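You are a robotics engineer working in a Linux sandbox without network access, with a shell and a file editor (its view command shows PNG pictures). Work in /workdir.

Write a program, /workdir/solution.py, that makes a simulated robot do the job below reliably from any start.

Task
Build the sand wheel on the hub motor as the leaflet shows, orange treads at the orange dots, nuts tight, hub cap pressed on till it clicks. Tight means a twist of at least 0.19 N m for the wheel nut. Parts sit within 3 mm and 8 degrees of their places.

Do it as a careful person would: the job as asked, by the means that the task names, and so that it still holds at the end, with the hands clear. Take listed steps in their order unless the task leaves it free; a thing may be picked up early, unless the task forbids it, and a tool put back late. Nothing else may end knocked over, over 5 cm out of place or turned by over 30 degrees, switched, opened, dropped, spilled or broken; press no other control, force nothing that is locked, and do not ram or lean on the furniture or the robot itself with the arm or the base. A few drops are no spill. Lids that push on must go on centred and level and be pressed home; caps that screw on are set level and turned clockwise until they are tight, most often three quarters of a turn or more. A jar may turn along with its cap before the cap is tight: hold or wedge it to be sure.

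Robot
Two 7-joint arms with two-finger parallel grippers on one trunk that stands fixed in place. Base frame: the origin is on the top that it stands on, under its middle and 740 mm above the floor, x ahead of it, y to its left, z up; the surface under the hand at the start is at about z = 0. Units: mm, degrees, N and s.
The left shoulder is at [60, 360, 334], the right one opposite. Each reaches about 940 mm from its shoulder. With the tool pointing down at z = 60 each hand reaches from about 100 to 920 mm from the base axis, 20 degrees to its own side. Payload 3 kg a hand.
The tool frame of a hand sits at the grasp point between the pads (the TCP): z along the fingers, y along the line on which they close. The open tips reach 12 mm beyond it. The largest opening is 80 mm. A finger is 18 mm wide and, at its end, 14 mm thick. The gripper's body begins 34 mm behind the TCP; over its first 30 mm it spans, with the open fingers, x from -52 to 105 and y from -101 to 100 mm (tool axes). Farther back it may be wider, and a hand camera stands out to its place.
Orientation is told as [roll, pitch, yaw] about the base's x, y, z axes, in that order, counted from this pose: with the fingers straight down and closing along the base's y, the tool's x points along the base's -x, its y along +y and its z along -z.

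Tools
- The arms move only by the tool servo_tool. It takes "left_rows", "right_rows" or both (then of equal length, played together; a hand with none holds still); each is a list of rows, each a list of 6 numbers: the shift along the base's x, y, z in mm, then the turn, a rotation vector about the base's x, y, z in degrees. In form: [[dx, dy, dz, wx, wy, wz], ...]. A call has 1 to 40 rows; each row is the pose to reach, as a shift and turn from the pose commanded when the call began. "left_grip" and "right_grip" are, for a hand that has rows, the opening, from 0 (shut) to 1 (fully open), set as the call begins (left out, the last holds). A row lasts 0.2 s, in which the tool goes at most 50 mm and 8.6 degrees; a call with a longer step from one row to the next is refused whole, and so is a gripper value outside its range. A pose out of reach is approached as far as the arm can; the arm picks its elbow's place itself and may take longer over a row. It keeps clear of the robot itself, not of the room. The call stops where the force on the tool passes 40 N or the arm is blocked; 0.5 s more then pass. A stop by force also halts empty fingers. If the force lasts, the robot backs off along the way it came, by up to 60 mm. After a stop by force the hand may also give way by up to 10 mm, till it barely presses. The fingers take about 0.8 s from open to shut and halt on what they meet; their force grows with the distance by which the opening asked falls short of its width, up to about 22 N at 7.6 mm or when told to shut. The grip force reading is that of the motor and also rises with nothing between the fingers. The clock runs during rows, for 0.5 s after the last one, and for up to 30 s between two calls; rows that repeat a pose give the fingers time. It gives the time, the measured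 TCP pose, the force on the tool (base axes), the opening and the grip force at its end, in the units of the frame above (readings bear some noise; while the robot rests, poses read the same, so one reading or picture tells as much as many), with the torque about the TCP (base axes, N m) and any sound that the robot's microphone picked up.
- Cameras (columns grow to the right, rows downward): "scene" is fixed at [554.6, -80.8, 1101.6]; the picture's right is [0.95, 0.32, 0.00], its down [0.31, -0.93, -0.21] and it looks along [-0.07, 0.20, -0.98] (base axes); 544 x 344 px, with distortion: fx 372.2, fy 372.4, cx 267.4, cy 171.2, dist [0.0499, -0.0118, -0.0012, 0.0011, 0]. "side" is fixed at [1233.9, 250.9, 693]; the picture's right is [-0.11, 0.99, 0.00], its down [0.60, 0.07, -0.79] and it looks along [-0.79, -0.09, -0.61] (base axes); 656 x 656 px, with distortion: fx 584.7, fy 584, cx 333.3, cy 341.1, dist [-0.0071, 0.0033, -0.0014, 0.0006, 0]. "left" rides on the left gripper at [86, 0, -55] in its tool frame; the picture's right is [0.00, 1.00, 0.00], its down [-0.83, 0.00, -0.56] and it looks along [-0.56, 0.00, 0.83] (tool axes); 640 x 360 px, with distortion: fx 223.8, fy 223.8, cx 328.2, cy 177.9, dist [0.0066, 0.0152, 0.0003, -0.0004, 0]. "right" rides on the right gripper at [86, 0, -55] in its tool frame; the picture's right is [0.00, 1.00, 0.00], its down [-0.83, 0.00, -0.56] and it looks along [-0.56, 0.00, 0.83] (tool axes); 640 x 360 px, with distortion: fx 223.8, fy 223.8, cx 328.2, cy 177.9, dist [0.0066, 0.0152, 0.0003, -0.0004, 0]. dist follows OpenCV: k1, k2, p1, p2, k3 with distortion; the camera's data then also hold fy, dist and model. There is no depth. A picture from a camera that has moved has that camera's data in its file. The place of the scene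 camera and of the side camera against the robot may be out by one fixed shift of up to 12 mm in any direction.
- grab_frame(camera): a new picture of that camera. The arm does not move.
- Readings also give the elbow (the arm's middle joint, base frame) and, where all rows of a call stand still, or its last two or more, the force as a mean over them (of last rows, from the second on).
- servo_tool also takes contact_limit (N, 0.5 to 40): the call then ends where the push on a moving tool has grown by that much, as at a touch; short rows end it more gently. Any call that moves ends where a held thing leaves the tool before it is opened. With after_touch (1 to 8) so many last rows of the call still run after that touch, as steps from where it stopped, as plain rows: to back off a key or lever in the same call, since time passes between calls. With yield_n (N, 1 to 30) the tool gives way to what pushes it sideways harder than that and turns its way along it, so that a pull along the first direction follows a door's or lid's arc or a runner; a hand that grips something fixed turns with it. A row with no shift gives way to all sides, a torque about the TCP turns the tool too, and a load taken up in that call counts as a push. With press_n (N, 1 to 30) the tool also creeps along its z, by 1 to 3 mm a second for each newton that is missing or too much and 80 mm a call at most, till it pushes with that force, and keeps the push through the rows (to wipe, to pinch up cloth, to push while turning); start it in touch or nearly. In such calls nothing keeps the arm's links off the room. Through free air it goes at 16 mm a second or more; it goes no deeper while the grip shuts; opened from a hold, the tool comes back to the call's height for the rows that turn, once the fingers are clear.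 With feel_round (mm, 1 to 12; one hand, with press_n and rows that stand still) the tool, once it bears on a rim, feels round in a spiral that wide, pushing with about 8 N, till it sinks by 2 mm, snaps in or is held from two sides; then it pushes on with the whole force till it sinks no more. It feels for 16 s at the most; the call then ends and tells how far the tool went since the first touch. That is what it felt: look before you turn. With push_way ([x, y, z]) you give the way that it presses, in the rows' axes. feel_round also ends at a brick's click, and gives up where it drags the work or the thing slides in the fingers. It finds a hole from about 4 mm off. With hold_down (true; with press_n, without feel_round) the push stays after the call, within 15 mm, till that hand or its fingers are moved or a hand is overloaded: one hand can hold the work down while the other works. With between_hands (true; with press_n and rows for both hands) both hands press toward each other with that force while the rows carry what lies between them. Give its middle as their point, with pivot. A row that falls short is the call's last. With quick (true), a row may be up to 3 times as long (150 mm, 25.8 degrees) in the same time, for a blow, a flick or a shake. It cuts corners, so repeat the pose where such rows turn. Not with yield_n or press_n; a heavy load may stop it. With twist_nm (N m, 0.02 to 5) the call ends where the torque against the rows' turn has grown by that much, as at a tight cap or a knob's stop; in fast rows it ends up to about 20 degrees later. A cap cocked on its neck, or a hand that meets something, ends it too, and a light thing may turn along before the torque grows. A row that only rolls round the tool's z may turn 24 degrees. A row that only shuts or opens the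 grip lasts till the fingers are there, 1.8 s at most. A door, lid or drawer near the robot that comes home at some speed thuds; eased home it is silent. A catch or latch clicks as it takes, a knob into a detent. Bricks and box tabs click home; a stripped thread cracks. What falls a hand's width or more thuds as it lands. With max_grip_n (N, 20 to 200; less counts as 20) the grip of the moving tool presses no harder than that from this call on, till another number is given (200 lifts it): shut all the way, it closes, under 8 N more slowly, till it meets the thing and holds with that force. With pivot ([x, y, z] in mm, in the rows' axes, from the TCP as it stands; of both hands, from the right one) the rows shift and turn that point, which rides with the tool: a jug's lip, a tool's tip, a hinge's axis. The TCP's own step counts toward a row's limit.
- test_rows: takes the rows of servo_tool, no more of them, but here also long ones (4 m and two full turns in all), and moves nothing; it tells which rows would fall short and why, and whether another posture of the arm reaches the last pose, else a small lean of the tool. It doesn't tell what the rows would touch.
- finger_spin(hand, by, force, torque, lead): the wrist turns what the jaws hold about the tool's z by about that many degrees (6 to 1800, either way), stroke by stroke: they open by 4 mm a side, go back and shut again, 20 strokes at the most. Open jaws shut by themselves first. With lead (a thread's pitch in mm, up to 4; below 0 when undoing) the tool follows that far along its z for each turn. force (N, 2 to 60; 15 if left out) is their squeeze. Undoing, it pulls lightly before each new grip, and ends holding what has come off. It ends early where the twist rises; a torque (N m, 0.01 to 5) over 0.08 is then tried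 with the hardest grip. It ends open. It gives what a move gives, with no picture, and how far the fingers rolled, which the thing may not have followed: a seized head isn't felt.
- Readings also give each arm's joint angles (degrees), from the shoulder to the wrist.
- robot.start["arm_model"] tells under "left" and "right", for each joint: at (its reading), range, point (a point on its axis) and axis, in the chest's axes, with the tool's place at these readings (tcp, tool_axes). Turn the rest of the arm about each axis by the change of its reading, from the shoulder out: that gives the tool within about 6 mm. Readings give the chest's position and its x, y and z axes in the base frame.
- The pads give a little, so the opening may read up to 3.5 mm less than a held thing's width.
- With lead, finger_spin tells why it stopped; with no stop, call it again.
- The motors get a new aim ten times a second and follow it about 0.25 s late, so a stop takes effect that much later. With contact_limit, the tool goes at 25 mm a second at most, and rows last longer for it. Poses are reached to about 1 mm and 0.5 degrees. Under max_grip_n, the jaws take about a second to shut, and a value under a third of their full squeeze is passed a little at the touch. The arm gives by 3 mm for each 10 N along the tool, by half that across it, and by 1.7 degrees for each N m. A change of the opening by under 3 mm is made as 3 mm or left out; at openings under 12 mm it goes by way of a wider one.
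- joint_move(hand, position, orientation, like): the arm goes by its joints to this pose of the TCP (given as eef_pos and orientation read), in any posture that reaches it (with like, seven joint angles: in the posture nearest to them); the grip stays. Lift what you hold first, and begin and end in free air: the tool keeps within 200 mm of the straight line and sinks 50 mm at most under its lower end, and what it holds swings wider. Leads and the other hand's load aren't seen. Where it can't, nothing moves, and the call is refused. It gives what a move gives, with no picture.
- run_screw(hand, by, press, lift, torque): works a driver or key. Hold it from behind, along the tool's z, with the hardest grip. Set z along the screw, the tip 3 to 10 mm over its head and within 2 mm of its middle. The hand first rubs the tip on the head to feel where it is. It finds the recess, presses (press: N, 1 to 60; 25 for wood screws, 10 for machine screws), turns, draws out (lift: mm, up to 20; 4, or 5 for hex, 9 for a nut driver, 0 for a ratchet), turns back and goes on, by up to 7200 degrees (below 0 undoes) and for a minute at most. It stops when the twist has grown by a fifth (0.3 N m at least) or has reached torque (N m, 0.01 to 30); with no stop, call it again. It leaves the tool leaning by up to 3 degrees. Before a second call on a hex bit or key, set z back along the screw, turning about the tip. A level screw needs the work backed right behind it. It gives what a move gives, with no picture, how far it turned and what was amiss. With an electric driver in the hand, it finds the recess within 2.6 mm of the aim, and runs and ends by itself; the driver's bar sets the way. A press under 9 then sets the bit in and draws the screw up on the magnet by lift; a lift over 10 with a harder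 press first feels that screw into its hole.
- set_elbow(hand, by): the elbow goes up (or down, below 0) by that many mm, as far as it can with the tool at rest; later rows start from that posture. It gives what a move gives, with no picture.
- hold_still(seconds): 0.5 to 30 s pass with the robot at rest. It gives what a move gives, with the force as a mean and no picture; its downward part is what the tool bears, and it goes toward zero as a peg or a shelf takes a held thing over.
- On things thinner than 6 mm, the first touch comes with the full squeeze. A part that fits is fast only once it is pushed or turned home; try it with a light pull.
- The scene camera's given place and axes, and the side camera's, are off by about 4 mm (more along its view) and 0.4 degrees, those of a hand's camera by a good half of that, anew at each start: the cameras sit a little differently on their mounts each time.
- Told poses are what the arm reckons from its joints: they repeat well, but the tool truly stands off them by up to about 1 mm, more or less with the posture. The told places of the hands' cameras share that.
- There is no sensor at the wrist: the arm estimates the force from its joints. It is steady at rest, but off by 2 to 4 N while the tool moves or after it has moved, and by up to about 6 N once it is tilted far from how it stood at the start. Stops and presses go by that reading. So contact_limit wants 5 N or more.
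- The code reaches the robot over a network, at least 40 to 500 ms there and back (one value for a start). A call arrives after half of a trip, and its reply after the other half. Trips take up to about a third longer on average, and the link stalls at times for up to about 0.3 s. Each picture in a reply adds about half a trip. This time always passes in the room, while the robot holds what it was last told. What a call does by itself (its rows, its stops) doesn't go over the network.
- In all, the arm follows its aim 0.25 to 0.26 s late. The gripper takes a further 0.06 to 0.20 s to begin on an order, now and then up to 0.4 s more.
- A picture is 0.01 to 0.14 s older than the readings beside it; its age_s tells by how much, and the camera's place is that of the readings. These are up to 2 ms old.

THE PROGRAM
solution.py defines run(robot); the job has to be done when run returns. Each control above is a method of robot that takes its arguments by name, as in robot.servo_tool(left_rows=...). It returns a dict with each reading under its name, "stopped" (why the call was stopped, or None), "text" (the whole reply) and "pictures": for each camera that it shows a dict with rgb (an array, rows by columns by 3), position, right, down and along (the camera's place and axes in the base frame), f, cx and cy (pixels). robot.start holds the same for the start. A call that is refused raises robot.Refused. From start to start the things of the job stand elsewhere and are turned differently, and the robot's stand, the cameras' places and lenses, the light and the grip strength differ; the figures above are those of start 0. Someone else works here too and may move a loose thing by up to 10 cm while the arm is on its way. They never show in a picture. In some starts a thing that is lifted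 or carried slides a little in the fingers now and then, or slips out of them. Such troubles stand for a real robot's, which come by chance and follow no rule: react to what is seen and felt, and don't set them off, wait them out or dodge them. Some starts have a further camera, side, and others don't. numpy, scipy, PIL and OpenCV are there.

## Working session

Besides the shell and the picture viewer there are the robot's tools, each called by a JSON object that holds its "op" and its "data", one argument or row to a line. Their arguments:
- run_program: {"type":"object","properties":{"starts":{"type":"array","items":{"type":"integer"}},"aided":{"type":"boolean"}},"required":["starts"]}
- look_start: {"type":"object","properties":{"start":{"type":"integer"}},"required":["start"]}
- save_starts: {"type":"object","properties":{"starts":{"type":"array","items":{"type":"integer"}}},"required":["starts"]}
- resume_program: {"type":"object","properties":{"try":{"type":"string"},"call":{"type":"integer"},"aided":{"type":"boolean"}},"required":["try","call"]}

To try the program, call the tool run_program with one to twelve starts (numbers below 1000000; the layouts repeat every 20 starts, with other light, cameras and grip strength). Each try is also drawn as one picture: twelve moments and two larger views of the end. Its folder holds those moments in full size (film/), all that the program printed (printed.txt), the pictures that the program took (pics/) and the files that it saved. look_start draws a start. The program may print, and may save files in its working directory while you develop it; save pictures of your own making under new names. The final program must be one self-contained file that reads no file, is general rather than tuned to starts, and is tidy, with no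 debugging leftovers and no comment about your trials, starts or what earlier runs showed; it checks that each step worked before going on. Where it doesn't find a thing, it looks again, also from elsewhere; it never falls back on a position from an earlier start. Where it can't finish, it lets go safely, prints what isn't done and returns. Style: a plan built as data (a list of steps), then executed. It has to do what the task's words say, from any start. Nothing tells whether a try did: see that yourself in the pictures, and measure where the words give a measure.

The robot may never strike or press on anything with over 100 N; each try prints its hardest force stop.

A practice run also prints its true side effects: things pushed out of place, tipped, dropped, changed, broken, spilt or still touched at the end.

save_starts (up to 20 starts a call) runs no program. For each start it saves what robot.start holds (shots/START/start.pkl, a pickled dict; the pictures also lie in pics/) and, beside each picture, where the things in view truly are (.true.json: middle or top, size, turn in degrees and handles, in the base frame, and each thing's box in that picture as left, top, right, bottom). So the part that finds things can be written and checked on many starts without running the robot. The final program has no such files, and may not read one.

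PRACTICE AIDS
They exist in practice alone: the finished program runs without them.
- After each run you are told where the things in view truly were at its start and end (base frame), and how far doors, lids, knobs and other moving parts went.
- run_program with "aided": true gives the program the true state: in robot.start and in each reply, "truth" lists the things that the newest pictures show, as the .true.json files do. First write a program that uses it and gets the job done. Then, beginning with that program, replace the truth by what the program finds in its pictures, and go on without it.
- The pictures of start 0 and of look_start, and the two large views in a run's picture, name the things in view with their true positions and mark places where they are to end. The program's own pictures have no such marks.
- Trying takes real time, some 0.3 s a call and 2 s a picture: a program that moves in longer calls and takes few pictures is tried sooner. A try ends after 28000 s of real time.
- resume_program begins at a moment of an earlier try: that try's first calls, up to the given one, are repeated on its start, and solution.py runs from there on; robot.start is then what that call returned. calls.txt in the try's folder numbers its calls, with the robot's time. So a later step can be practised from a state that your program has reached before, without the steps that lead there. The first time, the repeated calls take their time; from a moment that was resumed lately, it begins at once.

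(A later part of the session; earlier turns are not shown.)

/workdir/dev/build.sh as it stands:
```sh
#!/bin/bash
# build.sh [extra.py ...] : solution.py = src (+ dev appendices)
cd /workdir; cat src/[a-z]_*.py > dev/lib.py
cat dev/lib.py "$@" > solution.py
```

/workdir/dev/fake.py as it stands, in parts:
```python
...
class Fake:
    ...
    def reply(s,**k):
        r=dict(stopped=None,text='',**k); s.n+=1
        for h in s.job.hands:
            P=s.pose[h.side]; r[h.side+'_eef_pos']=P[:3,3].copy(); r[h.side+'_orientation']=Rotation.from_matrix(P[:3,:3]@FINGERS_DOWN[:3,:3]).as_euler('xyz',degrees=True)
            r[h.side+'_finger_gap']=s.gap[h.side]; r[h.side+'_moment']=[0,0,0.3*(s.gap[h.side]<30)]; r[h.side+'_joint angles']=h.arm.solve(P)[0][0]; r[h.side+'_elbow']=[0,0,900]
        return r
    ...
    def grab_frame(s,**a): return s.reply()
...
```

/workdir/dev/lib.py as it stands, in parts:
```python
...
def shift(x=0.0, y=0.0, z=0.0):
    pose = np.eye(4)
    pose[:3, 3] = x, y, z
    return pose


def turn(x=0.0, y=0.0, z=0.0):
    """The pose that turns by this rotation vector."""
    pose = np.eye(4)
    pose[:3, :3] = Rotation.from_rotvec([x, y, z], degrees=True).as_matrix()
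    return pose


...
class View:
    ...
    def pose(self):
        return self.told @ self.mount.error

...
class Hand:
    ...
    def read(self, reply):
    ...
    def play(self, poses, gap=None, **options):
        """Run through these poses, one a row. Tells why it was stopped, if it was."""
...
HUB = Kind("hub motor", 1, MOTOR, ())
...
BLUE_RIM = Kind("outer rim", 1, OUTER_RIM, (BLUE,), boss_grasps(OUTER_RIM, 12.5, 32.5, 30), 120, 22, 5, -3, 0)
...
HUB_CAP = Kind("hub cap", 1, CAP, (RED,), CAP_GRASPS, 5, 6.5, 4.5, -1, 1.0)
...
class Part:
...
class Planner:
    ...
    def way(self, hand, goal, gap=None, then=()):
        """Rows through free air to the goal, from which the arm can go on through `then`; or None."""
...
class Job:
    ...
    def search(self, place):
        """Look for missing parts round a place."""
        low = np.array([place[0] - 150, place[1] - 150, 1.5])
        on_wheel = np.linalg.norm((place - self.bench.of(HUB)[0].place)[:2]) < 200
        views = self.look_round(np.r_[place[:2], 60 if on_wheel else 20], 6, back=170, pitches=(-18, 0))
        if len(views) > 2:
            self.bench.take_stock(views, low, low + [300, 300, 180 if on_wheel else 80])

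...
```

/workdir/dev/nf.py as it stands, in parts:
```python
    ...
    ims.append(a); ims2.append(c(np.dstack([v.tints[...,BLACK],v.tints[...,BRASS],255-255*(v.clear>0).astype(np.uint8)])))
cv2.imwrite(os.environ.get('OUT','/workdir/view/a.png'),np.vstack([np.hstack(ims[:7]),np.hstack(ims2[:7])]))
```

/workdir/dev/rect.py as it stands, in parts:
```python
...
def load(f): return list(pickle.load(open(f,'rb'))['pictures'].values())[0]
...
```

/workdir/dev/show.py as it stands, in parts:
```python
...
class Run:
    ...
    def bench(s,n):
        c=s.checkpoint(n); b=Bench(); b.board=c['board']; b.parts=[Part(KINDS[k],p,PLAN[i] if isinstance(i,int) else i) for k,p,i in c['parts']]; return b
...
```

{"op": "resume_program", "data": {
  "try": "036_start109",
  "call": 528,
  "aided": true
}}

```text
start 109: the program ran to its end; ended at 1382 s after 17 calls; force stops 0; side effects: none; picture: runs/040_start109/film.png
truly, at the start (base frame, mm): slotted rim middle [731.0, -40.0, 25.0], turned -93.0 degrees; orange tread middle [685.0, 88.0, 41.0], turned 90.0 degrees; black tread middle [770.0, 89.0, 41.0], turned 93.0 degrees; black tread middle [558.0, 57.0, 40.0], turned 49.0 degrees; orange tread middle [575.0, 204.0, 16.0], turned -58.0 degrees; black tread middle [729.0, 115.0, 31.0], turned 58.0 degrees; black tread middle [736.0, 239.0, 14.0], turned -176.0 degrees; orange tread middle [213.0, 89.0, 41.0], turned 90.0 degrees; black tread middle [296.0, 89.0, 41.0], turned 90.0 degrees; black tread middle [130.0, 89.0, 41.0], turned 90.0 degrees; outer rim middle [188.0, -38.0, 23.0], turned 165.0 degrees; wheel nut middle [315.0, 152.0, 23.0], turned 180.0 degrees; wheel nut middle [277.0, 220.0, 12.0], turned -68.0 degrees; wheel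 nut middle [218.0, 211.0, 12.0], turned 70.0 degrees; hub cap middle [42.0, 161.0, 12.0], turned 150.0 degrees; wheel leaflet middle [426.0, -277.0, 133.0], turned 177.0 degrees
truly, at the end (base frame, mm): slotted rim middle [448.0, 12.0, 71.0], turned -58.0 degrees; orange tread middle [514.0, -23.0, 86.0], turned -28.0 degrees; black tread middle [375.0, 22.0, 86.0], turned 171.0 degrees; black tread middle [494.0, 70.0, 86.0], turned 51.0 degrees; black tread middle [521.0, 27.0, 86.0], turned 11.0 degrees; black tread middle [476.0, -57.0, 86.0], turned -68.0 degrees; orange tread middle [446.0, 86.0, 86.0], turned 92.0 degrees; black tread middle [399.0, 67.0, 86.0], turned 133.0 degrees; black tread middle [426.0, -59.0, 86.0], turned -109.0 degrees; outer rim middle [449.0, 11.0, 121.0], turned 61.0 degrees; wheel nut middle [487.0, -9.0, 133.0], turned 129.0 degrees; wheel nut middle [447.0, 56.0, 133.0], turned -82.0 degrees; wheel nut middle [218.0, 211.0, 12.0], turned 70.0 degrees; hub cap middle [42.0, 161.0, 12.0], turned 150.0 degrees; hub motor middle [448.0, 12.0, 71.0], turned -179.0 degrees; wheel kit board middle [450.0, 30.0, 10.0], turned 180.0 degrees
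start 1202 [449.8  54.6 149.8] -112 [116  58 -77 118  66  66 119] [ 11. -75. 485.] 780.0 7 
rolled 1208 [449.7  54.3 149.4] 90 [101  32 -55 121  37  46 -68] [  88. -144.  577.] None None 
elbow 1209 [449.9  54.3 149.4] 90 [ 76  21 -30 123  16  40 -54] [ 143. -193.  602.] None None 
spin -300 1235 [450.2  54.2 150.2] -150 [  40   18    6  123   -3   38 -162] [ 190. -237.  608.] -300.0 3 
rolled 1238 [447.6  56.5 153.2] -58 [ -25   94   95  117  -91   95 -210] [ 381. -420.  317.] None None stopped in row 12 (right hand): the arm was blocke
spin -300 1270 [448.1  54.3 152.8] -118 [ -25   66   82  118  -71   71 -153] [ 360. -408.  454.] -300.0 3 
rolled 1273 [443.9  57.  155.4] -58 [ -25   95   96  117  -91   96 -210] [ 381. -419.  315.] None None stopped in row 8 (right hand): the arm was blocked
spin -300 1296 [445.3  58.  155.9] -58 [ -25   95   96  117  -91   96 -210] [ 381. -418.  316.] -2.0 5 the arm has no room for the strokes
rolled 1297 [445.3  58.  155.9] -58 [ -25   95   96  117  -91   96 -210] [ 381. -418.  316.] None None 
spin -300 1321 [445.3  58.  155.9] -58 [ -25   95   96  117  -91   96 -210] [ 381. -418.  316.] -2.0 5 the arm has no room for the strokes
rolled 1322 [445.3  58.  155.9] -58 [ -25   95   96  117  -91   96 -210] [ 381. -418.  316.] None None 
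spin 100 1327 [448.9  57.7 155.4] -158 [ -25   75   86  117  -77   79 -112] [ 373. -415.  410.] 100.0 2 
rolled 1330 [448.7  58.6 155.6] -60 [ -23   93   95  115  -90   97 -209] [ 383. -410.  323.] None None 
spin 200 1339 [448.   53.3 155.8] 100 [-12  35  61 120 -41  50 -26] [ 286. -333.  568.] 200.0 2 
rolled 1340 [447.9  53.2 155.3] 90 [-10  34  59 120 -39  49 -17] [ 281. -328.  572.] None None 
spin 400 1367 [447.3  56.  154.7] 79 [  0  27  48 121 -28  46 -13] [ 253. -297.  590.] 210.0 4 the twist at the wrist rose to the torque asked fo
rolled 1370 [447.2  56.4 154.8] 170 [-11  36  61 120 -45  50 -93] [ 287. -332.  567.] None None 
spin 400 1382 [447.4  55.8 154.6] 161 [-10  34  60 120 -43  49 -85] [ 282. -327.  571.] 1.0 2 the twist at the wrist rose to the torque asked fo
```

```bash
cd /workdir
cat > /tmp/probe4.py <<'EOF'

def run(robot):
    np.set_printoptions(precision=1,suppress=True,linewidth=200)
    r=robot.hold_still(seconds=0.5)
    print(r['t'],r['right_eef_pos'],r['right_orientation'],np.round(r['right_joint angles']).astype(int),r['right_elbow'])
    for c in ('scene','side','left'):
        try: print(c,[(t['centre'],t.get('yaw')) for t in robot.grab_frame(camera=c).get('truth',[]) if 'leaflet' in t['name']])
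        except Exception as e: print(c,e)
EOF
dev/build.sh /tmp/probe4.py; python3 -m py_compile solution.py
```

```text
(no output)
```

{"op": "resume_program", "data": {
  "try": "036_start110",
  "call": 682,
  "aided": true
}}

```text
start 110: the program ran to its end; ended at 1603 s after 4 calls; force stops 0; side effects: none; picture: runs/041_start110/film.png
truly, at the start (base frame, mm): slotted rim middle [788.0, -101.0, 25.0], turned -180.0 degrees; orange tread middle [687.0, 90.0, 41.0], turned 90.0 degrees; black tread middle [770.0, 90.0, 41.0], turned 90.0 degrees; black tread middle [559.0, 63.0, 40.0], turned -56.0 degrees; orange tread middle [535.0, 165.0, 25.0], turned -46.0 degrees; black tread middle [808.0, 257.0, 14.0], turned 101.0 degrees; black tread middle [650.0, 223.0, 29.0], turned -62.0 degrees; orange tread middle [213.0, 89.0, 41.0], turned 90.0 degrees; black tread middle [296.0, 89.0, 41.0], turned 90.0 degrees; black tread middle [130.0, 89.0, 41.0], turned 90.0 degrees; outer rim middle [188.0, -38.0, 23.0], turned 165.0 degrees; wheel nut middle [295.0, 235.0, 12.0], turned 110.0 degrees; wheel nut middle [268.0, 149.0, 23.0], turned 74.0 degrees; wheel nut middle [217.0, 214.0, 12.0], turned 37.0 degrees; hub cap middle [161.0, 236.0, 12.0], turned -42.0 degrees; wheel leaflet middle [348.0, -248.0, 133.0], turned 179.0 degrees
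truly, at the end (base frame, mm): slotted rim middle [450.0, 10.0, 71.0], turned 180.0 degrees; orange tread middle [450.0, 85.0, 86.0], turned 90.0 degrees; black tread middle [424.0, -59.0, 86.0], turned -111.0 degrees; black tread middle [402.0, 68.0, 86.0], turned 130.0 degrees; orange tread middle [514.0, -27.0, 86.0], turned -31.0 degrees; black tread middle [498.0, 67.0, 86.0], turned 50.0 degrees; black tread middle [376.0, 23.0, 86.0], turned 169.0 degrees; orange tread middle [385.0, -27.0, 86.0], turned -151.0 degrees; black tread middle [475.0, -59.0, 86.0], turned -70.0 degrees; black tread middle [523.0, 23.0, 86.0], turned 10.0 degrees; outer rim middle [450.0, 11.0, 121.0], turned 60.0 degrees; wheel nut middle [412.0, -11.0, 133.0], turned 89.0 degrees; wheel nut middle [450.0, 54.0, 133.0], turned 75.0 degrees; wheel nut middle [488.0, -12.0, 133.0], turned 27.0 degrees; hub cap middle [161.0, 236.0, 12.0], turned -42.0 degrees; hub motor middle [450.0, 10.0, 71.0], turned 180.0 degrees
1602.6 [489.3, -11.5, 178.5] [-0.1, 0.1, 90.6] [ 15  14  24 126  -9  41 -45] [198.3, -288.0, 621.0]
scene []
side []
left []
```

```bash
cd /workdir; ls runs/041_start110/pics | tail; cat > /tmp/probe4.py <<'EOF'

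def run(robot):
    np.set_printoptions(precision=1,suppress=True,linewidth=200)
    r=robot.hold_still(seconds=0.5)
    print(r['t'],r['right_eef_pos'],r['right_orientation'],np.round(r['right_joint angles']).astype(int),r['right_elbow'])
    for c in ('scene','side'):
        print(c,[(t['centre'],t.get('yaw')) for t in robot.grab_frame(camera=c).get('truth',[]) if 'leaflet' in t['name']])
EOF
dev/build.sh /tmp/probe4.py
```

```text
743_scene.json
743_scene.png
744_side.json
744_side.png
745_left.json
745_left.png
```

{"op": "resume_program", "data": {
  "try": "036_start110",
  "call": 688,
  "aided": true
}}

```text
start 110: the program ran to its end; ended at 1616 s after 3 calls; force stops 0; side effects: wheel cap is still touched; picture: runs/042_start110/film.png
truly, at the start (base frame, mm): slotted rim middle [788.0, -101.0, 25.0], turned -180.0 degrees; orange tread middle [687.0, 90.0, 41.0], turned 90.0 degrees; black tread middle [770.0, 90.0, 41.0], turned 90.0 degrees; black tread middle [559.0, 63.0, 40.0], turned -56.0 degrees; orange tread middle [535.0, 165.0, 25.0], turned -46.0 degrees; black tread middle [808.0, 257.0, 14.0], turned 101.0 degrees; black tread middle [650.0, 223.0, 29.0], turned -62.0 degrees; orange tread middle [213.0, 89.0, 41.0], turned 90.0 degrees; black tread middle [296.0, 89.0, 41.0], turned 90.0 degrees; black tread middle [130.0, 89.0, 41.0], turned 90.0 degrees; outer rim middle [188.0, -38.0, 23.0], turned 165.0 degrees; wheel nut middle [295.0, 235.0, 12.0], turned 110.0 degrees; wheel nut middle [268.0, 149.0, 23.0], turned 74.0 degrees; wheel nut middle [217.0, 214.0, 12.0], turned 37.0 degrees; hub cap middle [161.0, 236.0, 12.0], turned -42.0 degrees; wheel leaflet middle [348.0, -248.0, 133.0],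 turned 179.0 degrees
truly, at the end (base frame, mm): slotted rim middle [450.0, 10.0, 71.0], turned 180.0 degrees; orange tread middle [450.0, 85.0, 86.0], turned 90.0 degrees; black tread middle [424.0, -59.0, 86.0], turned -111.0 degrees; black tread middle [402.0, 68.0, 86.0], turned 130.0 degrees; orange tread middle [514.0, -27.0, 86.0], turned -31.0 degrees; black tread middle [498.0, 67.0, 86.0], turned 50.0 degrees; black tread middle [376.0, 23.0, 86.0], turned 169.0 degrees; orange tread middle [385.0, -27.0, 86.0], turned -151.0 degrees; black tread middle [475.0, -59.0, 86.0], turned -70.0 degrees; black tread middle [523.0, 23.0, 86.0], turned 10.0 degrees; outer rim middle [450.0, 11.0, 121.0], turned 60.0 degrees; wheel nut middle [412.0, -11.0, 133.0], turned 89.0 degrees; wheel nut middle [450.0, 54.0, 133.0], turned 75.0 degrees; wheel nut middle [488.0, -12.0, 133.0], turned 27.0 degrees; hub cap middle [162.0, 236.0, 12.0], turned -43.0 degrees; wheel kit board middle [450.0, 30.0, 10.0], turned 180.0 degrees
1615.4 [162.7, 235.4, 22.9] [-0.1, -15.0, 120.6] [ 52  42  24 120 -20  12 -32] [198.0, -129.9, 520.1]
scene []
side []
```

{"op": "resume_program", "data": {
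  "try": "036_start110",
  "call": 714,
  "aided": true
}}

```text
start 110: the program ran to its end; ended at 1652 s after 3 calls; force stops 0; side effects: none; picture: runs/043_start110/film.png
truly, at the start (base frame, mm): slotted rim middle [788.0, -101.0, 25.0], turned -180.0 degrees; orange tread middle [687.0, 90.0, 41.0], turned 90.0 degrees; black tread middle [770.0, 90.0, 41.0], turned 90.0 degrees; black tread middle [559.0, 63.0, 40.0], turned -56.0 degrees; orange tread middle [535.0, 165.0, 25.0], turned -46.0 degrees; black tread middle [808.0, 257.0, 14.0], turned 101.0 degrees; black tread middle [650.0, 223.0, 29.0], turned -62.0 degrees; orange tread middle [213.0, 89.0, 41.0], turned 90.0 degrees; black tread middle [296.0, 89.0, 41.0], turned 90.0 degrees; black tread middle [130.0, 89.0, 41.0], turned 90.0 degrees; outer rim middle [188.0, -38.0, 23.0], turned 165.0 degrees; wheel nut middle [295.0, 235.0, 12.0], turned 110.0 degrees; wheel nut middle [268.0, 149.0, 23.0], turned 74.0 degrees; wheel nut middle [217.0, 214.0, 12.0], turned 37.0 degrees; hub cap middle [161.0, 236.0, 12.0], turned -42.0 degrees; wheel leaflet middle [348.0, -248.0, 133.0], turned 179.0 degrees
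truly, at the end (base frame, mm): slotted rim middle [450.0, 10.0, 71.0], turned 180.0 degrees; orange tread middle [450.0, 85.0, 86.0], turned 90.0 degrees; black tread middle [424.0, -59.0, 86.0], turned -111.0 degrees; black tread middle [402.0, 68.0, 86.0], turned 130.0 degrees; orange tread middle [514.0, -27.0, 86.0], turned -31.0 degrees; black tread middle [498.0, 67.0, 86.0], turned 50.0 degrees; black tread middle [377.0, 24.0, 86.0], turned 169.0 degrees; orange tread middle [386.0, -26.0, 86.0], turned -151.0 degrees; black tread middle [475.0, -59.0, 86.0], turned -70.0 degrees; black tread middle [523.0, 23.0, 86.0], turned 10.0 degrees; outer rim middle [450.0, 11.0, 121.0], turned 60.0 degrees; wheel nut middle [412.0, -11.0, 133.0], turned 89.0 degrees; wheel nut middle [450.0, 55.0, 133.0], turned 75.0 degrees; wheel nut middle [488.0, -12.0, 133.0], turned 27.0 degrees; hub cap middle [450.0, 11.0, 139.0], turned -14.0 degrees; hub motor middle [450.0, 11.0, 71.0], turned 180.0 degrees
1651.6 [450.8, 9.8, 203.7] [-0.4, 0.1, 90.1] [  3  11  40 129 -11  43 -39] [178.3, -299.0, 633.0]
scene []
side []
```

```bash
cd /workdir; python3 - <<'EOF'
import glob,cv2,numpy as np
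fs=[glob.glob('runs/037_start110/pics/000_scene.png')[0]]+[sorted(glob.glob(f'runs/{r}_start110/pics/*_scene.png'))[-1] for r in ('041','042','043')]
ss=[glob.glob('runs/037_start110/pics/000_side.png')[0]]+[sorted(glob.glob(f'runs/{r}_start110/pics/*_side.png'))[-1] for r in ('041','042','043')]
a=[];b=[]
for f,s in zip(fs,ss):
    im=cv2.imread(f); h,w=im.shape[:2]; x=cv2.resize(im[int(h*.5):,int(w*.0):int(w*.6)],(480,254),interpolation=cv2.INTER_CUBIC); cv2.putText(x,f[5:8],(5,20),0,0.6,(0,255,255),2); a.append(x)
    im=cv2.imread(s); h,w=im.shape[:2]; b.append(cv2.resize(im[:int(h*.6),:int(w*.6)],(480,480)))
cv2.imwrite('view/a.png',np.vstack([np.hstack(a),np.hstack(b)]))
EOF
```

```text
(no output)
```

View /workdir/view/a.png

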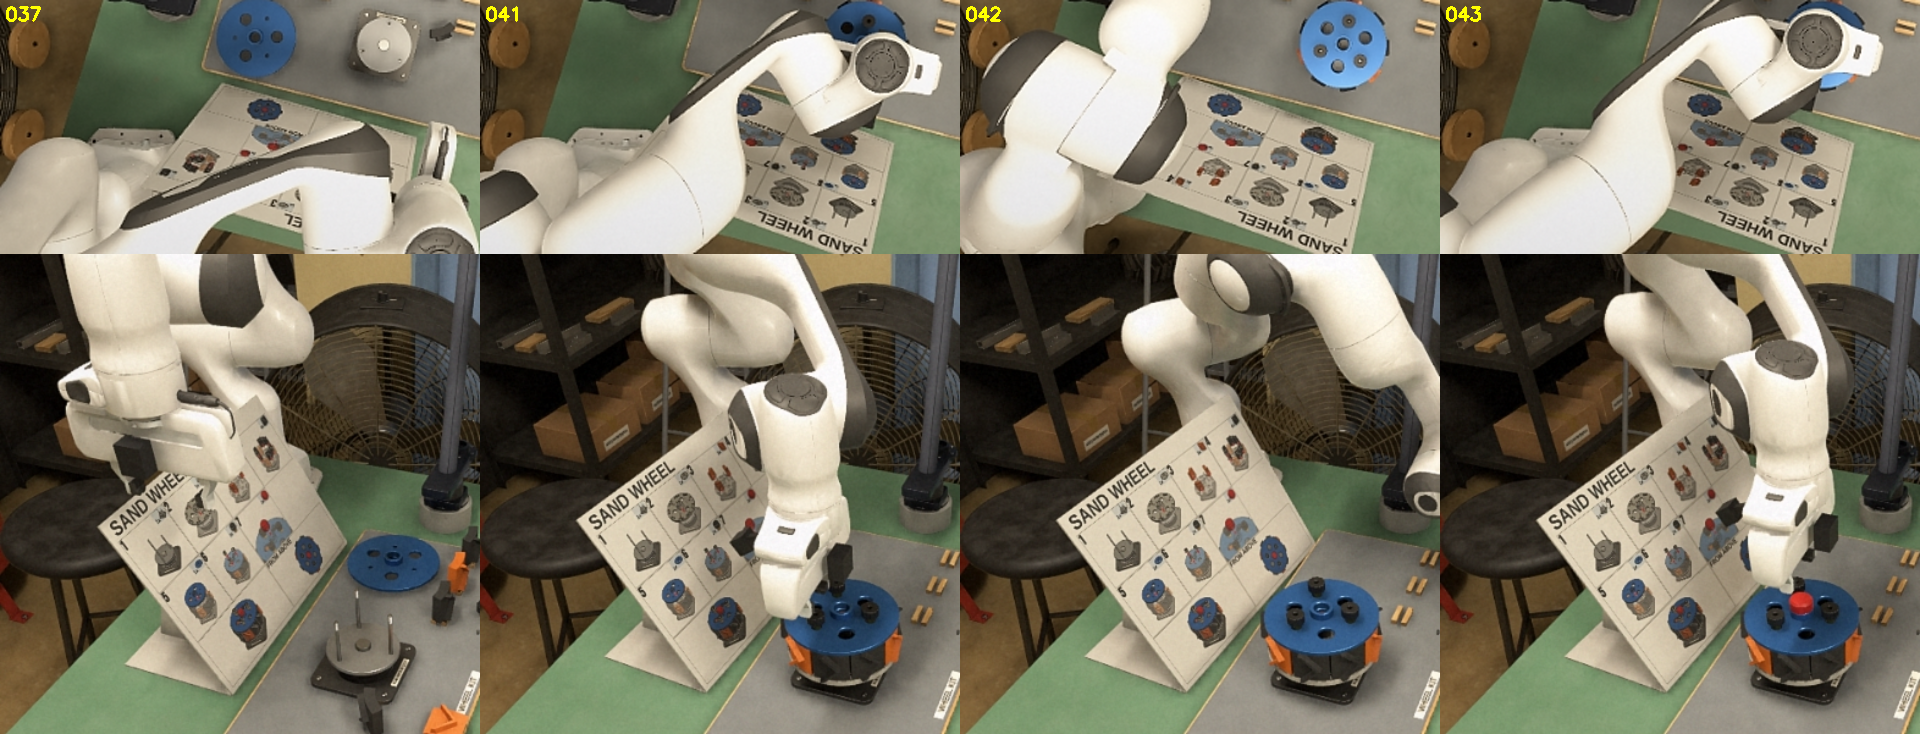

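```bash
cd /workdir; cat > /tmp/probe5.py <<'EOF'

def run(robot):
    np.set_printoptions(precision=1,suppress=True,linewidth=200)
    import pickle
    base=pickle.load(open('/workdir/shots/10/start.pkl','rb'))
    robot.start={**base,**robot.start} if 'arm_model' not in robot.start else robot.start
    job=Job(robot); h=job.hands[1]
    job.bench.board=shift(450,10,0); job.bench.parts=[Part(HUB,shift(450,10,57)@turn(z=90),'f'),Part(BLUE_RIM,shift(450,10,120.7)@turn(z=90),'f'),Part(HUB_CAP,shift(450,10,139),'f')]
    rows=job.planner.way(h,h.home)
    for i in range(0,len(rows),2):
        h.play(rows[i:i+2]); r=robot.grab_frame(camera='scene'); robot.grab_frame(camera='side')
        print(h.pose[:3,3].round(),np.round(h.reply['right_joint angles']).astype(int),np.round(h.reply['right_elbow']),h.reply['right_ft_force'],[(t['centre'],t.get('yaw')) for t in r.get('truth',[]) if 'leaflet' in t['name']])
EOF
dev/build.sh /tmp/probe5.py
```

```text
(no output)
```

{"op": "resume_program", "data": {
  "try": "036_start110",
  "call": 714,
  "aided": true
}}

```text
start 110: the program ran to its end; ended at 1660 s after 22 calls; force stops 0; side effects: none; picture: runs/044_start110/film.png
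truly, at the start (base frame, mm): slotted rim middle [788.0, -101.0, 25.0], turned -180.0 degrees; orange tread middle [687.0, 90.0, 41.0], turned 90.0 degrees; black tread middle [770.0, 90.0, 41.0], turned 90.0 degrees; black tread middle [559.0, 63.0, 40.0], turned -56.0 degrees; orange tread middle [535.0, 165.0, 25.0], turned -46.0 degrees; black tread middle [808.0, 257.0, 14.0], turned 101.0 degrees; black tread middle [650.0, 223.0, 29.0], turned -62.0 degrees; orange tread middle [213.0, 89.0, 41.0], turned 90.0 degrees; black tread middle [296.0, 89.0, 41.0], turned 90.0 degrees; black tread middle [130.0, 89.0, 41.0], turned 90.0 degrees; outer rim middle [188.0, -38.0, 23.0], turned 165.0 degrees; wheel nut middle [295.0, 235.0, 12.0], turned 110.0 degrees; wheel nut middle [268.0, 149.0, 23.0], turned 74.0 degrees; wheel nut middle [217.0, 214.0, 12.0], turned 37.0 degrees; hub cap middle [161.0, 236.0, 12.0], turned -42.0 degrees; wheel leaflet middle [348.0, -248.0, 133.0], turned 179.0 degrees
truly, at the end (base frame, mm): slotted rim middle [450.0, 10.0, 71.0], turned 180.0 degrees; orange tread middle [450.0, 85.0, 86.0], turned 90.0 degrees; black tread middle [424.0, -59.0, 86.0], turned -111.0 degrees; black tread middle [402.0, 68.0, 86.0], turned 130.0 degrees; orange tread middle [514.0, -27.0, 86.0], turned -31.0 degrees; black tread middle [498.0, 67.0, 86.0], turned 50.0 degrees; black tread middle [377.0, 24.0, 86.0], turned 169.0 degrees; orange tread middle [386.0, -26.0, 86.0], turned -151.0 degrees; black tread middle [475.0, -59.0, 86.0], turned -70.0 degrees; black tread middle [523.0, 23.0, 86.0], turned 10.0 degrees; outer rim middle [450.0, 11.0, 121.0], turned 60.0 degrees; wheel nut middle [412.0, -11.0, 133.0], turned 89.0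 degrees; wheel nut middle [450.0, 55.0, 133.0], turned 75.0 degrees; wheel nut middle [488.0, -12.0, 133.0], turned 27.0 degrees; hub cap middle [450.0, 11.0, 139.0], turned -14.0 degrees; wheel leaflet middle [340.0, -245.0, 133.0], turned 175.0 degrees
[495. -59. 233.] [ -2   5  37 129  -4  47 -40] [ 156. -314.  643.] [0.3, 0.4, 0.8] []
[ 526. -135.  262.] [ -6   0  32 130   0  50 -40] [ 132. -324.  651.] [1.4, 0.5, -1.4] [([340.0, -245.0, 133.0], 175.0)]
[ 542. -216.  292.] [-11  -6  27 131   3  54 -38] [ 109. -331.  656.] [0.7, -0.2, 0.0] [([340.0, -245.0, 133.0], 175.0)]
[ 544. -298.  320.] [-15 -10  21 131   4  58 -36] [  88. -336.  659.] [1.4, 0.8, -1.0] [([340.0, -245.0, 133.0], 175.0)]
[ 529. -380.  348.] [-19 -14  16 132   4  63 -32] [  65. -338.  660.] [-0.3, 1.3, -0.8] [([340.0, -245.0, 133.0], 175.0)]
[ 497. -457.  375.] [-26 -20  13 133   5  67 -29] [  41. -330.  659.] [-1.1, 1.7, -0.1] [([340.0, -245.0, 133.0], 175.0)]
[ 490. -470.  380.] [-27 -20  12 133   4  68 -28] [  37. -329.  658.] [0.8, 1.5, -0.7] [([340.0, -245.0, 133.0], 175.0)]
```

```bash
cd /workdir; dev/build.sh /tmp/probe4.py
```

```text
(no output)
```

{"op": "resume_program", "data": {
  "try": "036_start110",
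  "call": 690,
  "aided": true
}}

```text
start 110: the program ran to its end; ended at 1619 s after 3 calls; force stops 0; side effects: wheel cap is still touched; picture: runs/045_start110/film.png
truly, at the start (base frame, mm): slotted rim middle [788.0, -101.0, 25.0], turned -180.0 degrees; orange tread middle [687.0, 90.0, 41.0], turned 90.0 degrees; black tread middle [770.0, 90.0, 41.0], turned 90.0 degrees; black tread middle [559.0, 63.0, 40.0], turned -56.0 degrees; orange tread middle [535.0, 165.0, 25.0], turned -46.0 degrees; black tread middle [808.0, 257.0, 14.0], turned 101.0 degrees; black tread middle [650.0, 223.0, 29.0], turned -62.0 degrees; orange tread middle [213.0, 89.0, 41.0], turned 90.0 degrees; black tread middle [296.0, 89.0, 41.0], turned 90.0 degrees; black tread middle [130.0, 89.0, 41.0], turned 90.0 degrees; outer rim middle [188.0, -38.0, 23.0], turned 165.0 degrees; wheel nut middle [295.0, 235.0, 12.0], turned 110.0 degrees; wheel nut middle [268.0, 149.0, 23.0], turned 74.0 degrees; wheel nut middle [217.0, 214.0, 12.0], turned 37.0 degrees; hub cap middle [161.0, 236.0, 12.0], turned -42.0 degrees; wheel leaflet middle [348.0, -248.0, 133.0], turned 179.0 degrees
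truly, at the end (base frame, mm): slotted rim middle [450.0, 10.0, 71.0], turned 180.0 degrees; orange tread middle [450.0, 85.0, 86.0], turned 90.0 degrees; black tread middle [424.0, -59.0, 86.0], turned -111.0 degrees; black tread middle [402.0, 68.0, 86.0], turned 130.0 degrees; orange tread middle [514.0, -27.0, 86.0], turned -31.0 degrees; black tread middle [498.0, 67.0, 86.0], turned 50.0 degrees; black tread middle [376.0, 23.0, 86.0], turned 169.0 degrees; orange tread middle [385.0, -27.0, 86.0], turned -151.0 degrees; black tread middle [475.0, -59.0, 86.0], turned -70.0 degrees; black tread middle [523.0, 23.0, 86.0], turned 10.0 degrees; outer rim middle [450.0, 11.0, 121.0], turned 60.0 degrees; wheel nut middle [412.0, -11.0, 133.0], turned 89.0 degrees; wheel nut middle [450.0, 54.0, 133.0], turned 75.0 degrees; wheel nut middle [488.0, -12.0, 133.0], turned 27.0 degrees; hub cap middle [165.0, 229.0, 61.0], turned -43.0 degrees; wheel kit board middle [450.0, 30.0, 10.0], turned 180.0 degrees
1618.2 [166.6, 228.1, 72.0] [-0.1, -15.0, 120.6] [ 47  35  29 124 -18  16 -34] [195.3, -158.0, 552.0]
scene []
side []
```

{"op": "resume_program", "data": {
  "try": "036_start110",
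  "call": 693,
  "aided": true
}}

```text
start 110: the program ran to its end; ended at 1622 s after 3 calls; force stops 0; side effects: wheel cap is still touched; picture: runs/046_start110/film.png
truly, at the start (base frame, mm): slotted rim middle [788.0, -101.0, 25.0], turned -180.0 degrees; orange tread middle [687.0, 90.0, 41.0], turned 90.0 degrees; black tread middle [770.0, 90.0, 41.0], turned 90.0 degrees; black tread middle [559.0, 63.0, 40.0], turned -56.0 degrees; orange tread middle [535.0, 165.0, 25.0], turned -46.0 degrees; black tread middle [808.0, 257.0, 14.0], turned 101.0 degrees; black tread middle [650.0, 223.0, 29.0], turned -62.0 degrees; orange tread middle [213.0, 89.0, 41.0], turned 90.0 degrees; black tread middle [296.0, 89.0, 41.0], turned 90.0 degrees; black tread middle [130.0, 89.0, 41.0], turned 90.0 degrees; outer rim middle [188.0, -38.0, 23.0], turned 165.0 degrees; wheel nut middle [295.0, 235.0, 12.0], turned 110.0 degrees; wheel nut middle [268.0, 149.0, 23.0], turned 74.0 degrees; wheel nut middle [217.0, 214.0, 12.0], turned 37.0 degrees; hub cap middle [161.0, 236.0, 12.0], turned -42.0 degrees; wheel leaflet middle [348.0, -248.0, 133.0], turned 179.0 degrees
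truly, at the end (base frame, mm): slotted rim middle [450.0, 10.0, 71.0], turned 180.0 degrees; orange tread middle [450.0, 85.0, 86.0], turned 90.0 degrees; black tread middle [424.0, -59.0, 86.0], turned -111.0 degrees; black tread middle [402.0, 68.0, 86.0], turned 130.0 degrees; orange tread middle [514.0, -27.0, 86.0], turned -31.0 degrees; black tread middle [498.0, 67.0, 86.0], turned 50.0 degrees; black tread middle [376.0, 23.0, 86.0], turned 169.0 degrees; orange tread middle [385.0, -27.0, 86.0], turned -151.0 degrees; black tread middle [475.0, -59.0, 86.0], turned -70.0 degrees; black tread middle [523.0, 23.0, 86.0], turned 10.0 degrees; outer rim middle [450.0, 11.0, 121.0], turned 60.0 degrees; wheel nut middle [412.0, -11.0, 133.0], turned 89.0 degrees; wheel nut middle [450.0, 54.0, 133.0], turned 75.0 degrees; wheel nut middle [488.0, -12.0, 133.0], turned 27.0 degrees; hub cap middle [451.0, 10.0, 176.0], turned -12.0 degrees; hub motor middle [450.0, 10.0, 71.0], turned 180.0 degrees
1621.6 [453.0, 9.1, 186.7] [0.3, -15.0, 151.3] [ -13   21   54  125   -4   48 -108] [230.3, -330.0, 611.0]
scene []
side [([340.0, -245.0, 133.0], 175.0)]
```

```bash
cd /workdir; python3 - <<'EOF'
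import glob,cv2,numpy as np
runs=sorted(glob.glob('runs/04[1-9]_start110'))
ref=cv2.imread(sorted(glob.glob('runs/042_start110/pics/*_scene.png'))[-1],0); h,w=ref.shape
x0,y0=int(395/480*.6*w),int(h*.5+195/254*.5*h)
print(h,w,x0,y0)
for r in runs:
    f=sorted(glob.glob(r+'/pics/*_scene.png'))[-1]; im=cv2.imread(f,0)
    T=ref[y0-22:y0+22,x0-22:x0+18]; S=im[y0-34:min(h,y0+34),x0-34:x0+30]
    m=cv2.matchTemplate(S,T,cv2.TM_CCOEFF_NORMED); i=np.unravel_index(m.argmax(),m.shape); print(r,f[-13:],np.array(i)-12,m.max().round(2))
EOF
```

```text
344 544 268 304
runs/041_start110 743_scene.png [0 0] 0.99
runs/042_start110 751_scene.png [0 0] 1.0
runs/043_start110 779_scene.png [0 0] 1.0
runs/044_start110 799_scene.png [0 0] 1.0
runs/045_start110 754_scene.png [0 0] 1.0
runs/046_start110 758_scene.png [0 0] 1.0
```

```bash
cd /workdir; python3 - <<'EOF'
import glob,cv2,numpy as np
fs=['runs/037_start110/pics/000_scene.png',sorted(glob.glob('runs/037_start110/pics/*_scene.png'))[-1]]+[sorted(glob.glob(f'runs/{r}_start110/pics/*_scene.png'))[-1] for r in ('041','042','045','046','043','044')]
ref=cv2.imread(fs[1],0); a=[]
for f in fs:
    im=cv2.imread(f); g=cv2.imread(f,0)
    x0,y0=250,315
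    T=ref[y0-16:y0+16,x0-20:x0+28]; S=g[y0-28:y0+28,x0-32:x0+40]
    m=cv2.matchTemplate(S,T,cv2.TM_CCOEFF_NORMED); i=np.unravel_index(m.argmax(),m.shape); print(f,np.array(i)-12,m.max().round(2))
    x=cv2.resize(im[214:344,80:300],(440,260),interpolation=cv2.INTER_CUBIC); cv2.putText(x,f[5:8],(5,20),0,0.6,(0,255,255),2); a.append(x)
cv2.imwrite('view/a.png',np.vstack([np.hstack(a[:4]),np.hstack(a[4:])]))
EOF
```

```text
runs/037_start110/pics/000_scene.png [ -1 -12] 0.09
runs/037_start110/pics/038_scene.png [0 0] 1.0
runs/041_start110/pics/743_scene.png [ 2 -4] 0.85
runs/042_start110/pics/751_scene.png [ 2 -4] 0.85
runs/045_start110/pics/754_scene.png [ 2 -4] 0.85
runs/046_start110/pics/758_scene.png [ 2 -4] 0.84
runs/043_start110/pics/779_scene.png [ 2 -4] 0.85
runs/044_start110/pics/799_scene.png [ 2 -4] 0.86
```

View /workdir/view/a.png

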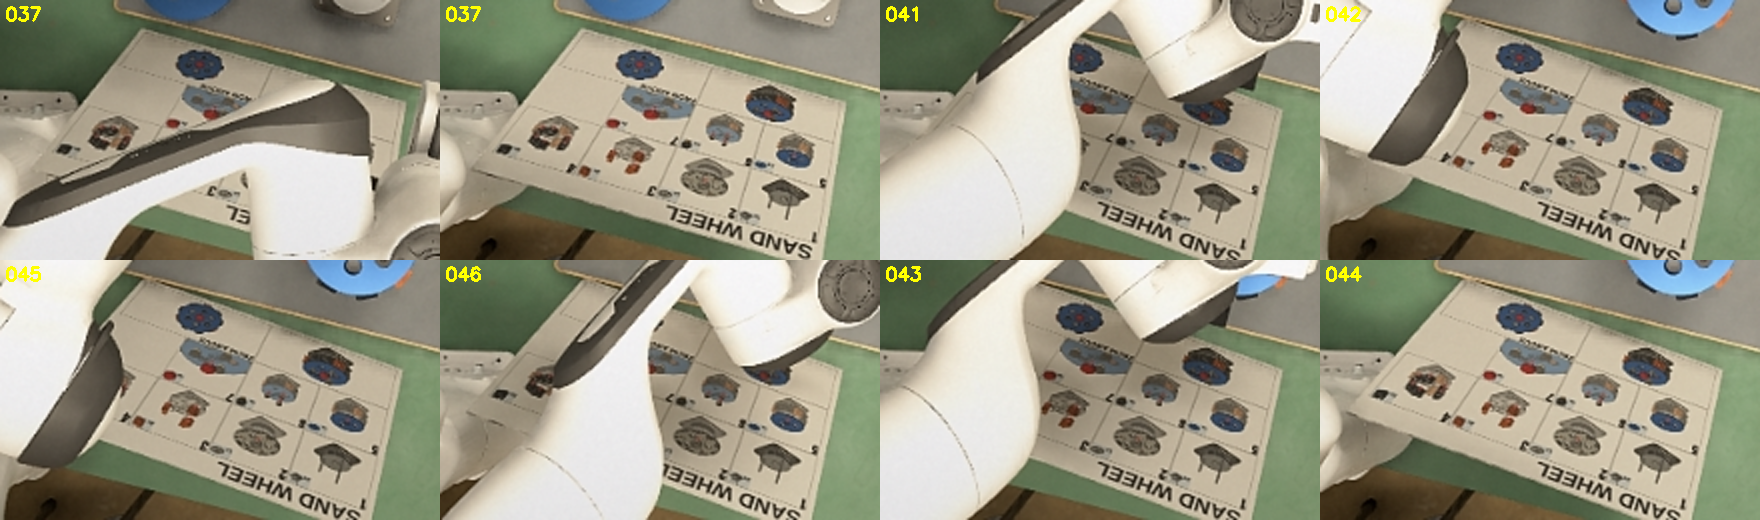

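```bash
cd /workdir; python3 - <<'EOF'
import glob,cv2,numpy as np
F=sorted(glob.glob('runs/036_start110/film/*.png')); ref=cv2.imread(F[2],0)
for f in F:
    g=cv2.imread(f,0); x0,y0=300,368
    T=ref[y0-18:y0+18,x0-22:x0+30]; S=g[y0-30:y0+30,x0-34:x0+42]
    m=cv2.matchTemplate(S,T,cv2.TM_CCOEFF_NORMED); i=np.unravel_index(m.argmax(),m.shape); print(f[-12:],np.array(i)-12,m.max().round(2))
L=[l.split() for l in open('runs/036_start110/calls.txt')]
G=[(int(l[0]),float(l[1])) for l in L if l[3]=='grab_frame']
import json,os
P=sorted(f for f in glob.glob('runs/036_start110/pics/*.json') if not os.path.basename(f).startswith('000'))
for (n,t),f in zip(G,P):
    if 80<t<640:
        j=json.load(open(f)); print(n,round(t),os.path.basename(f)[4],np.round(j['position']).astype(int),end=' | ')
EOF
```

```text
lm/00_0s.png [ -7 -12] 0.15
m/01_42s.png [0 0] 1.0
m/02_85s.png [0 0] 1.0
/03_167s.png [0 0] 1.0
/04_233s.png [0 0] 1.0
/05_327s.png [0 0] 1.0
/06_451s.png [0 0] 1.0
/07_626s.png [0 0] 1.0
/08_954s.png [ 2 -5] 0.95
09_1226s.png [ 2 -5] 0.95
10_1432s.png [ 2 -5] 0.95
11_1654s.png [ 2 -5] 0.93
60 85 l [353 211 260] | 63 88 l [420 238 255] | 66 90 l [559 238 255] | 69 91 l [679 248 255] | 72 93 l [789 255 249] | 75 96 l [655 210 219] | 80 134 r [ 715 -143  149] | 86 144 r [ 716 -143  146] | 89 148 r [375 -33 246] | 92 151 r [376 -32 225] | 97 160 r [375 -33 201] | 100 167 r [687   4 172] | 106 176 r [686   4 169] | 109 178 r [448   5 229] | 112 182 r [448   3 180] | 118 191 r [450  -3 218] | 121 195 r [215   4 172] | 127 204 r [215   5 167] | 130 208 r [454   9 230] | 133 213 r [456  14 176] | 139 220 r [460  15 217] | 142 226 r [536 111 156] | 148 234 r [535  98 155] | 153 240 r [556  60 235] | 157 245 l [660 267 216] | 166 258 l [658 219 190] | 172 266 l [425  18 184] | 175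 270 l [426  24 132] | 180 277 l [399  38 161] | 184 288 l [631 109 170] | 190 297 l [631 109 167] | 193 304 l [332  16 229] | 196 308 l [335  13 178] | 202 315 l [334  13 179] | 208 322 l [338  10 219] | 211 329 l [574 182 157] | 217 338 l [573 180 155] | 220 344 l [385 110 228] | 223 348 l [389 111 175] | 229 356 l [394 110 216] | 232 363 l [855  91 171] | 238 372 l [854  91 166] | 241 377 l [341 -35 227] | 244 382 l [341 -33 175] | 250 390 l [341 -31 215] | 255 402 r [211  90 172] | 261 411 r [212  90 167] | 264 418 r [560 -37 228] | 267 425 r [560 -33 176] | 273 435 r [557 -28 215] | 276 440 r [217  89 172] | 282 449 r [217  90 168] | 285 455 r [546 -61 228] | 288 459 r [542 -61 177] | 294 468 r [538 -62 217] | 299 476 l [752 144  99] | 305 485 l [757 160 101] | 310 493 l [638 230 173] | 314 497 r [554  16 288] | 323 511 r [556  62 254] | 327 517 r [570  18 229] | 330 521 r [567  15 178] | 335 528 r [564  14 214] | 338 531 r [526  52 280] | 341 540 r [410  84 279] | 344 543 r [378 -33 279] | 347 546 r [495 -64 279] | 352 558 l [102 -38 144] | 358 568 l [102 -37 140] | 361 573 l [472  91 243] | 364 576 l [472  92 222] | 369 584 l [473  92 242] | 374 602 r [185 138 147] | 380 611 r [187 139 142] | 383 615 r [467 -31 240] | 386 618 r [465 -29 220] | 392 626 r [465 -29 262] | 395 628 r [453 -33 237] | 
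```

```bash
cd /workdir; ls -d runs/*start75; python3 - <<'EOF'
import pickle,glob,numpy as np
for r in glob.glob('/workdir/runs/*start75'):
    d=pickle.load(open(r+'/dbg.pkl','rb')); last=None; prev=None
    for n,m in sorted(d['meta'].items()):
        for t in (m['truth'] or []):
            if 'leaflet' in t['name']:
                k=(tuple(t['centre']),t['yaw'])
                if k!=last: print(n,k,'last seen unmoved at',prev)
                last=k; prev=n
EOF
grep -n -E "screw nut|tighten|set nut|hub cap |joint_move|elbow|clear the|outer rim on" runs/*start75/log.txt | cut -c1-130 | head -30; python3 - <<'EOF'
import glob,re
for f in sorted(glob.glob('/workdir/runs/0[23]*/log.txt')):
    L=open(f).read().split('\n'); out=[]
    for i,l in enumerate(L):
        if re.search(r'(screw nut|tighten nut) \d',l):
            s=next((x for x in L[i+1:i+8] if ' see ' in x),None)
            if s: out.append(('S' if 'screw' in l else 'T')+s.split(' see ')[1][0])
    if any(o[1]=='l' for o in out): print(f[14:26],' '.join(out),[l.split('twists')[1] for l in L if 'twists' in l][:3])
EOF
```

```text
runs/028_start75
11:  75   107       hub cap [ 78. 180.  14.] terr [ 0.9 -0.   0.4] tilt 14/14
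63: 163   293    joint_move None None
186: 466   789 put the outer rim on [cpu 123 real 1201]
191: 481   828    elbow l 91 629.0 [-85 -14 127 132  17  42  44]
198: 490   841 set nut 1 on its stud [cpu 126 real 1260]
199: 494   858    joint_move None None
210: 515   888 screw nut 1 down [cpu 132 real 1316]
220: 544  1087    joint_move None None
224: 552  1109 set nut 2 on its stud [cpu 135 real 1798]
235: 573  1146 screw nut 2 down [cpu 139 real 1837]
243: 597  1328 set nut 3 on its stud [cpu 141 real 2192]
258: 625  1379 screw nut 3 down [cpu 143 real 2268]
269: 657  1595 tighten nut 1 [cpu 146 real 2671]
297: 736  1755 tighten nut 1 [cpu 147 real 2987]
325: 815  1916 tighten nut 1 [cpu 148 real 3345]
353: 894  2076 tighten nut 1 [cpu 149 real 3712]
376: 961  2211 tighten nut 2 [cpu 150 real 4070]
401:1034  2358 tighten nut 3 [cpu 151 real 4459]
429:1113  2518 tighten nut 3 [cpu 151 real 4840]
457:1192  2678 tighten nut 3 [cpu 152 real 5200]
485:1271  2839 tighten nut 3 [cpu 153 real 5611]
512:1350  2998 set the hub cap on [cpu 154 real 6013]
513:1353  3005    see r  hub cap 0.54 n1 d[-3.1 -1.6  0.2 -0.6  1.7 -0.2] terr [-0.2 -0.6  0.6] tilt 12/12
514:1353  3005    grip r hub cap at [ 75. 178.  15.] w32 lean 14 gap+14 cost 3.2 spot [-0.8  0.  10.9] along [ 0.3 -0.  -1. ]
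516:1359  3015    see rH hub cap 0.49 n1 d[-0.2  1.4 -0.7  0.8  0.6  0.1] terr [0.1 0.6 0.5] tilt 11/11
517:1362  3019    see rH hub cap 0.50 n1 d[-0.2 -0.8  0.2 -0.3  0.1 -0.1] terr [-0.2  0.4  0.7] tilt 1/1
519:1365  3023    see rH hub cap 0.53 n1 d[ 0.2 -0.4  0.2 -0.  -0.1 -0.1] terr [0.5 0.3 0.6] tilt 1/1
522:1371  3031    see r  hub cap 0.59 n1 d[ 0.5 -0.8  0.9  0.2  0.3 -0.1] terr [ 0.1 -0.2  0.8] tilt 0/0
523:1371  3031 press the hub cap home [cpu 159 real 6065]
525:1383  3051    see r  hub cap 0.63 n1 d[ 0.  -0.8 -0.2 -0.5  0.  -0.1] terr [ 0.1 -0.1  1.6] tilt 0/0
023_start59/ Sr Sr Sl Tl Tl Tl []
028_start64/ Sr Sl []
028_start73/ Sr Sl Sl Tl Tl Tl Tl Tl Tl Tl []
031_start84/ Sr Sr Sl Tl Tl Tl [' [0.23, 0.25, 0.25, 0.24, 0.2, 0.26, 0.2]', ' [0.33, 0.31, 0.34, 0.29, 0.15, 0.25, 0.19]', ' [0.24, 0.22, 0.24, 0.29, 0.29, 0.12, 0.17]']
031_start91/ Sr Sr Sl Tl Tl Tl [' [0.38, 0.36, 0.23, 0.16, 0.31, 0.3, 0.21]', ' [0.18, 0.37, 0.32, 0.26, 0.33, 0.23, 0.3]', ' [0.14, 0.36, 0.18, 0.15, 0.27, 0.19, 0.29]']
031_start98/ Sr Sr Sl Sl []
```

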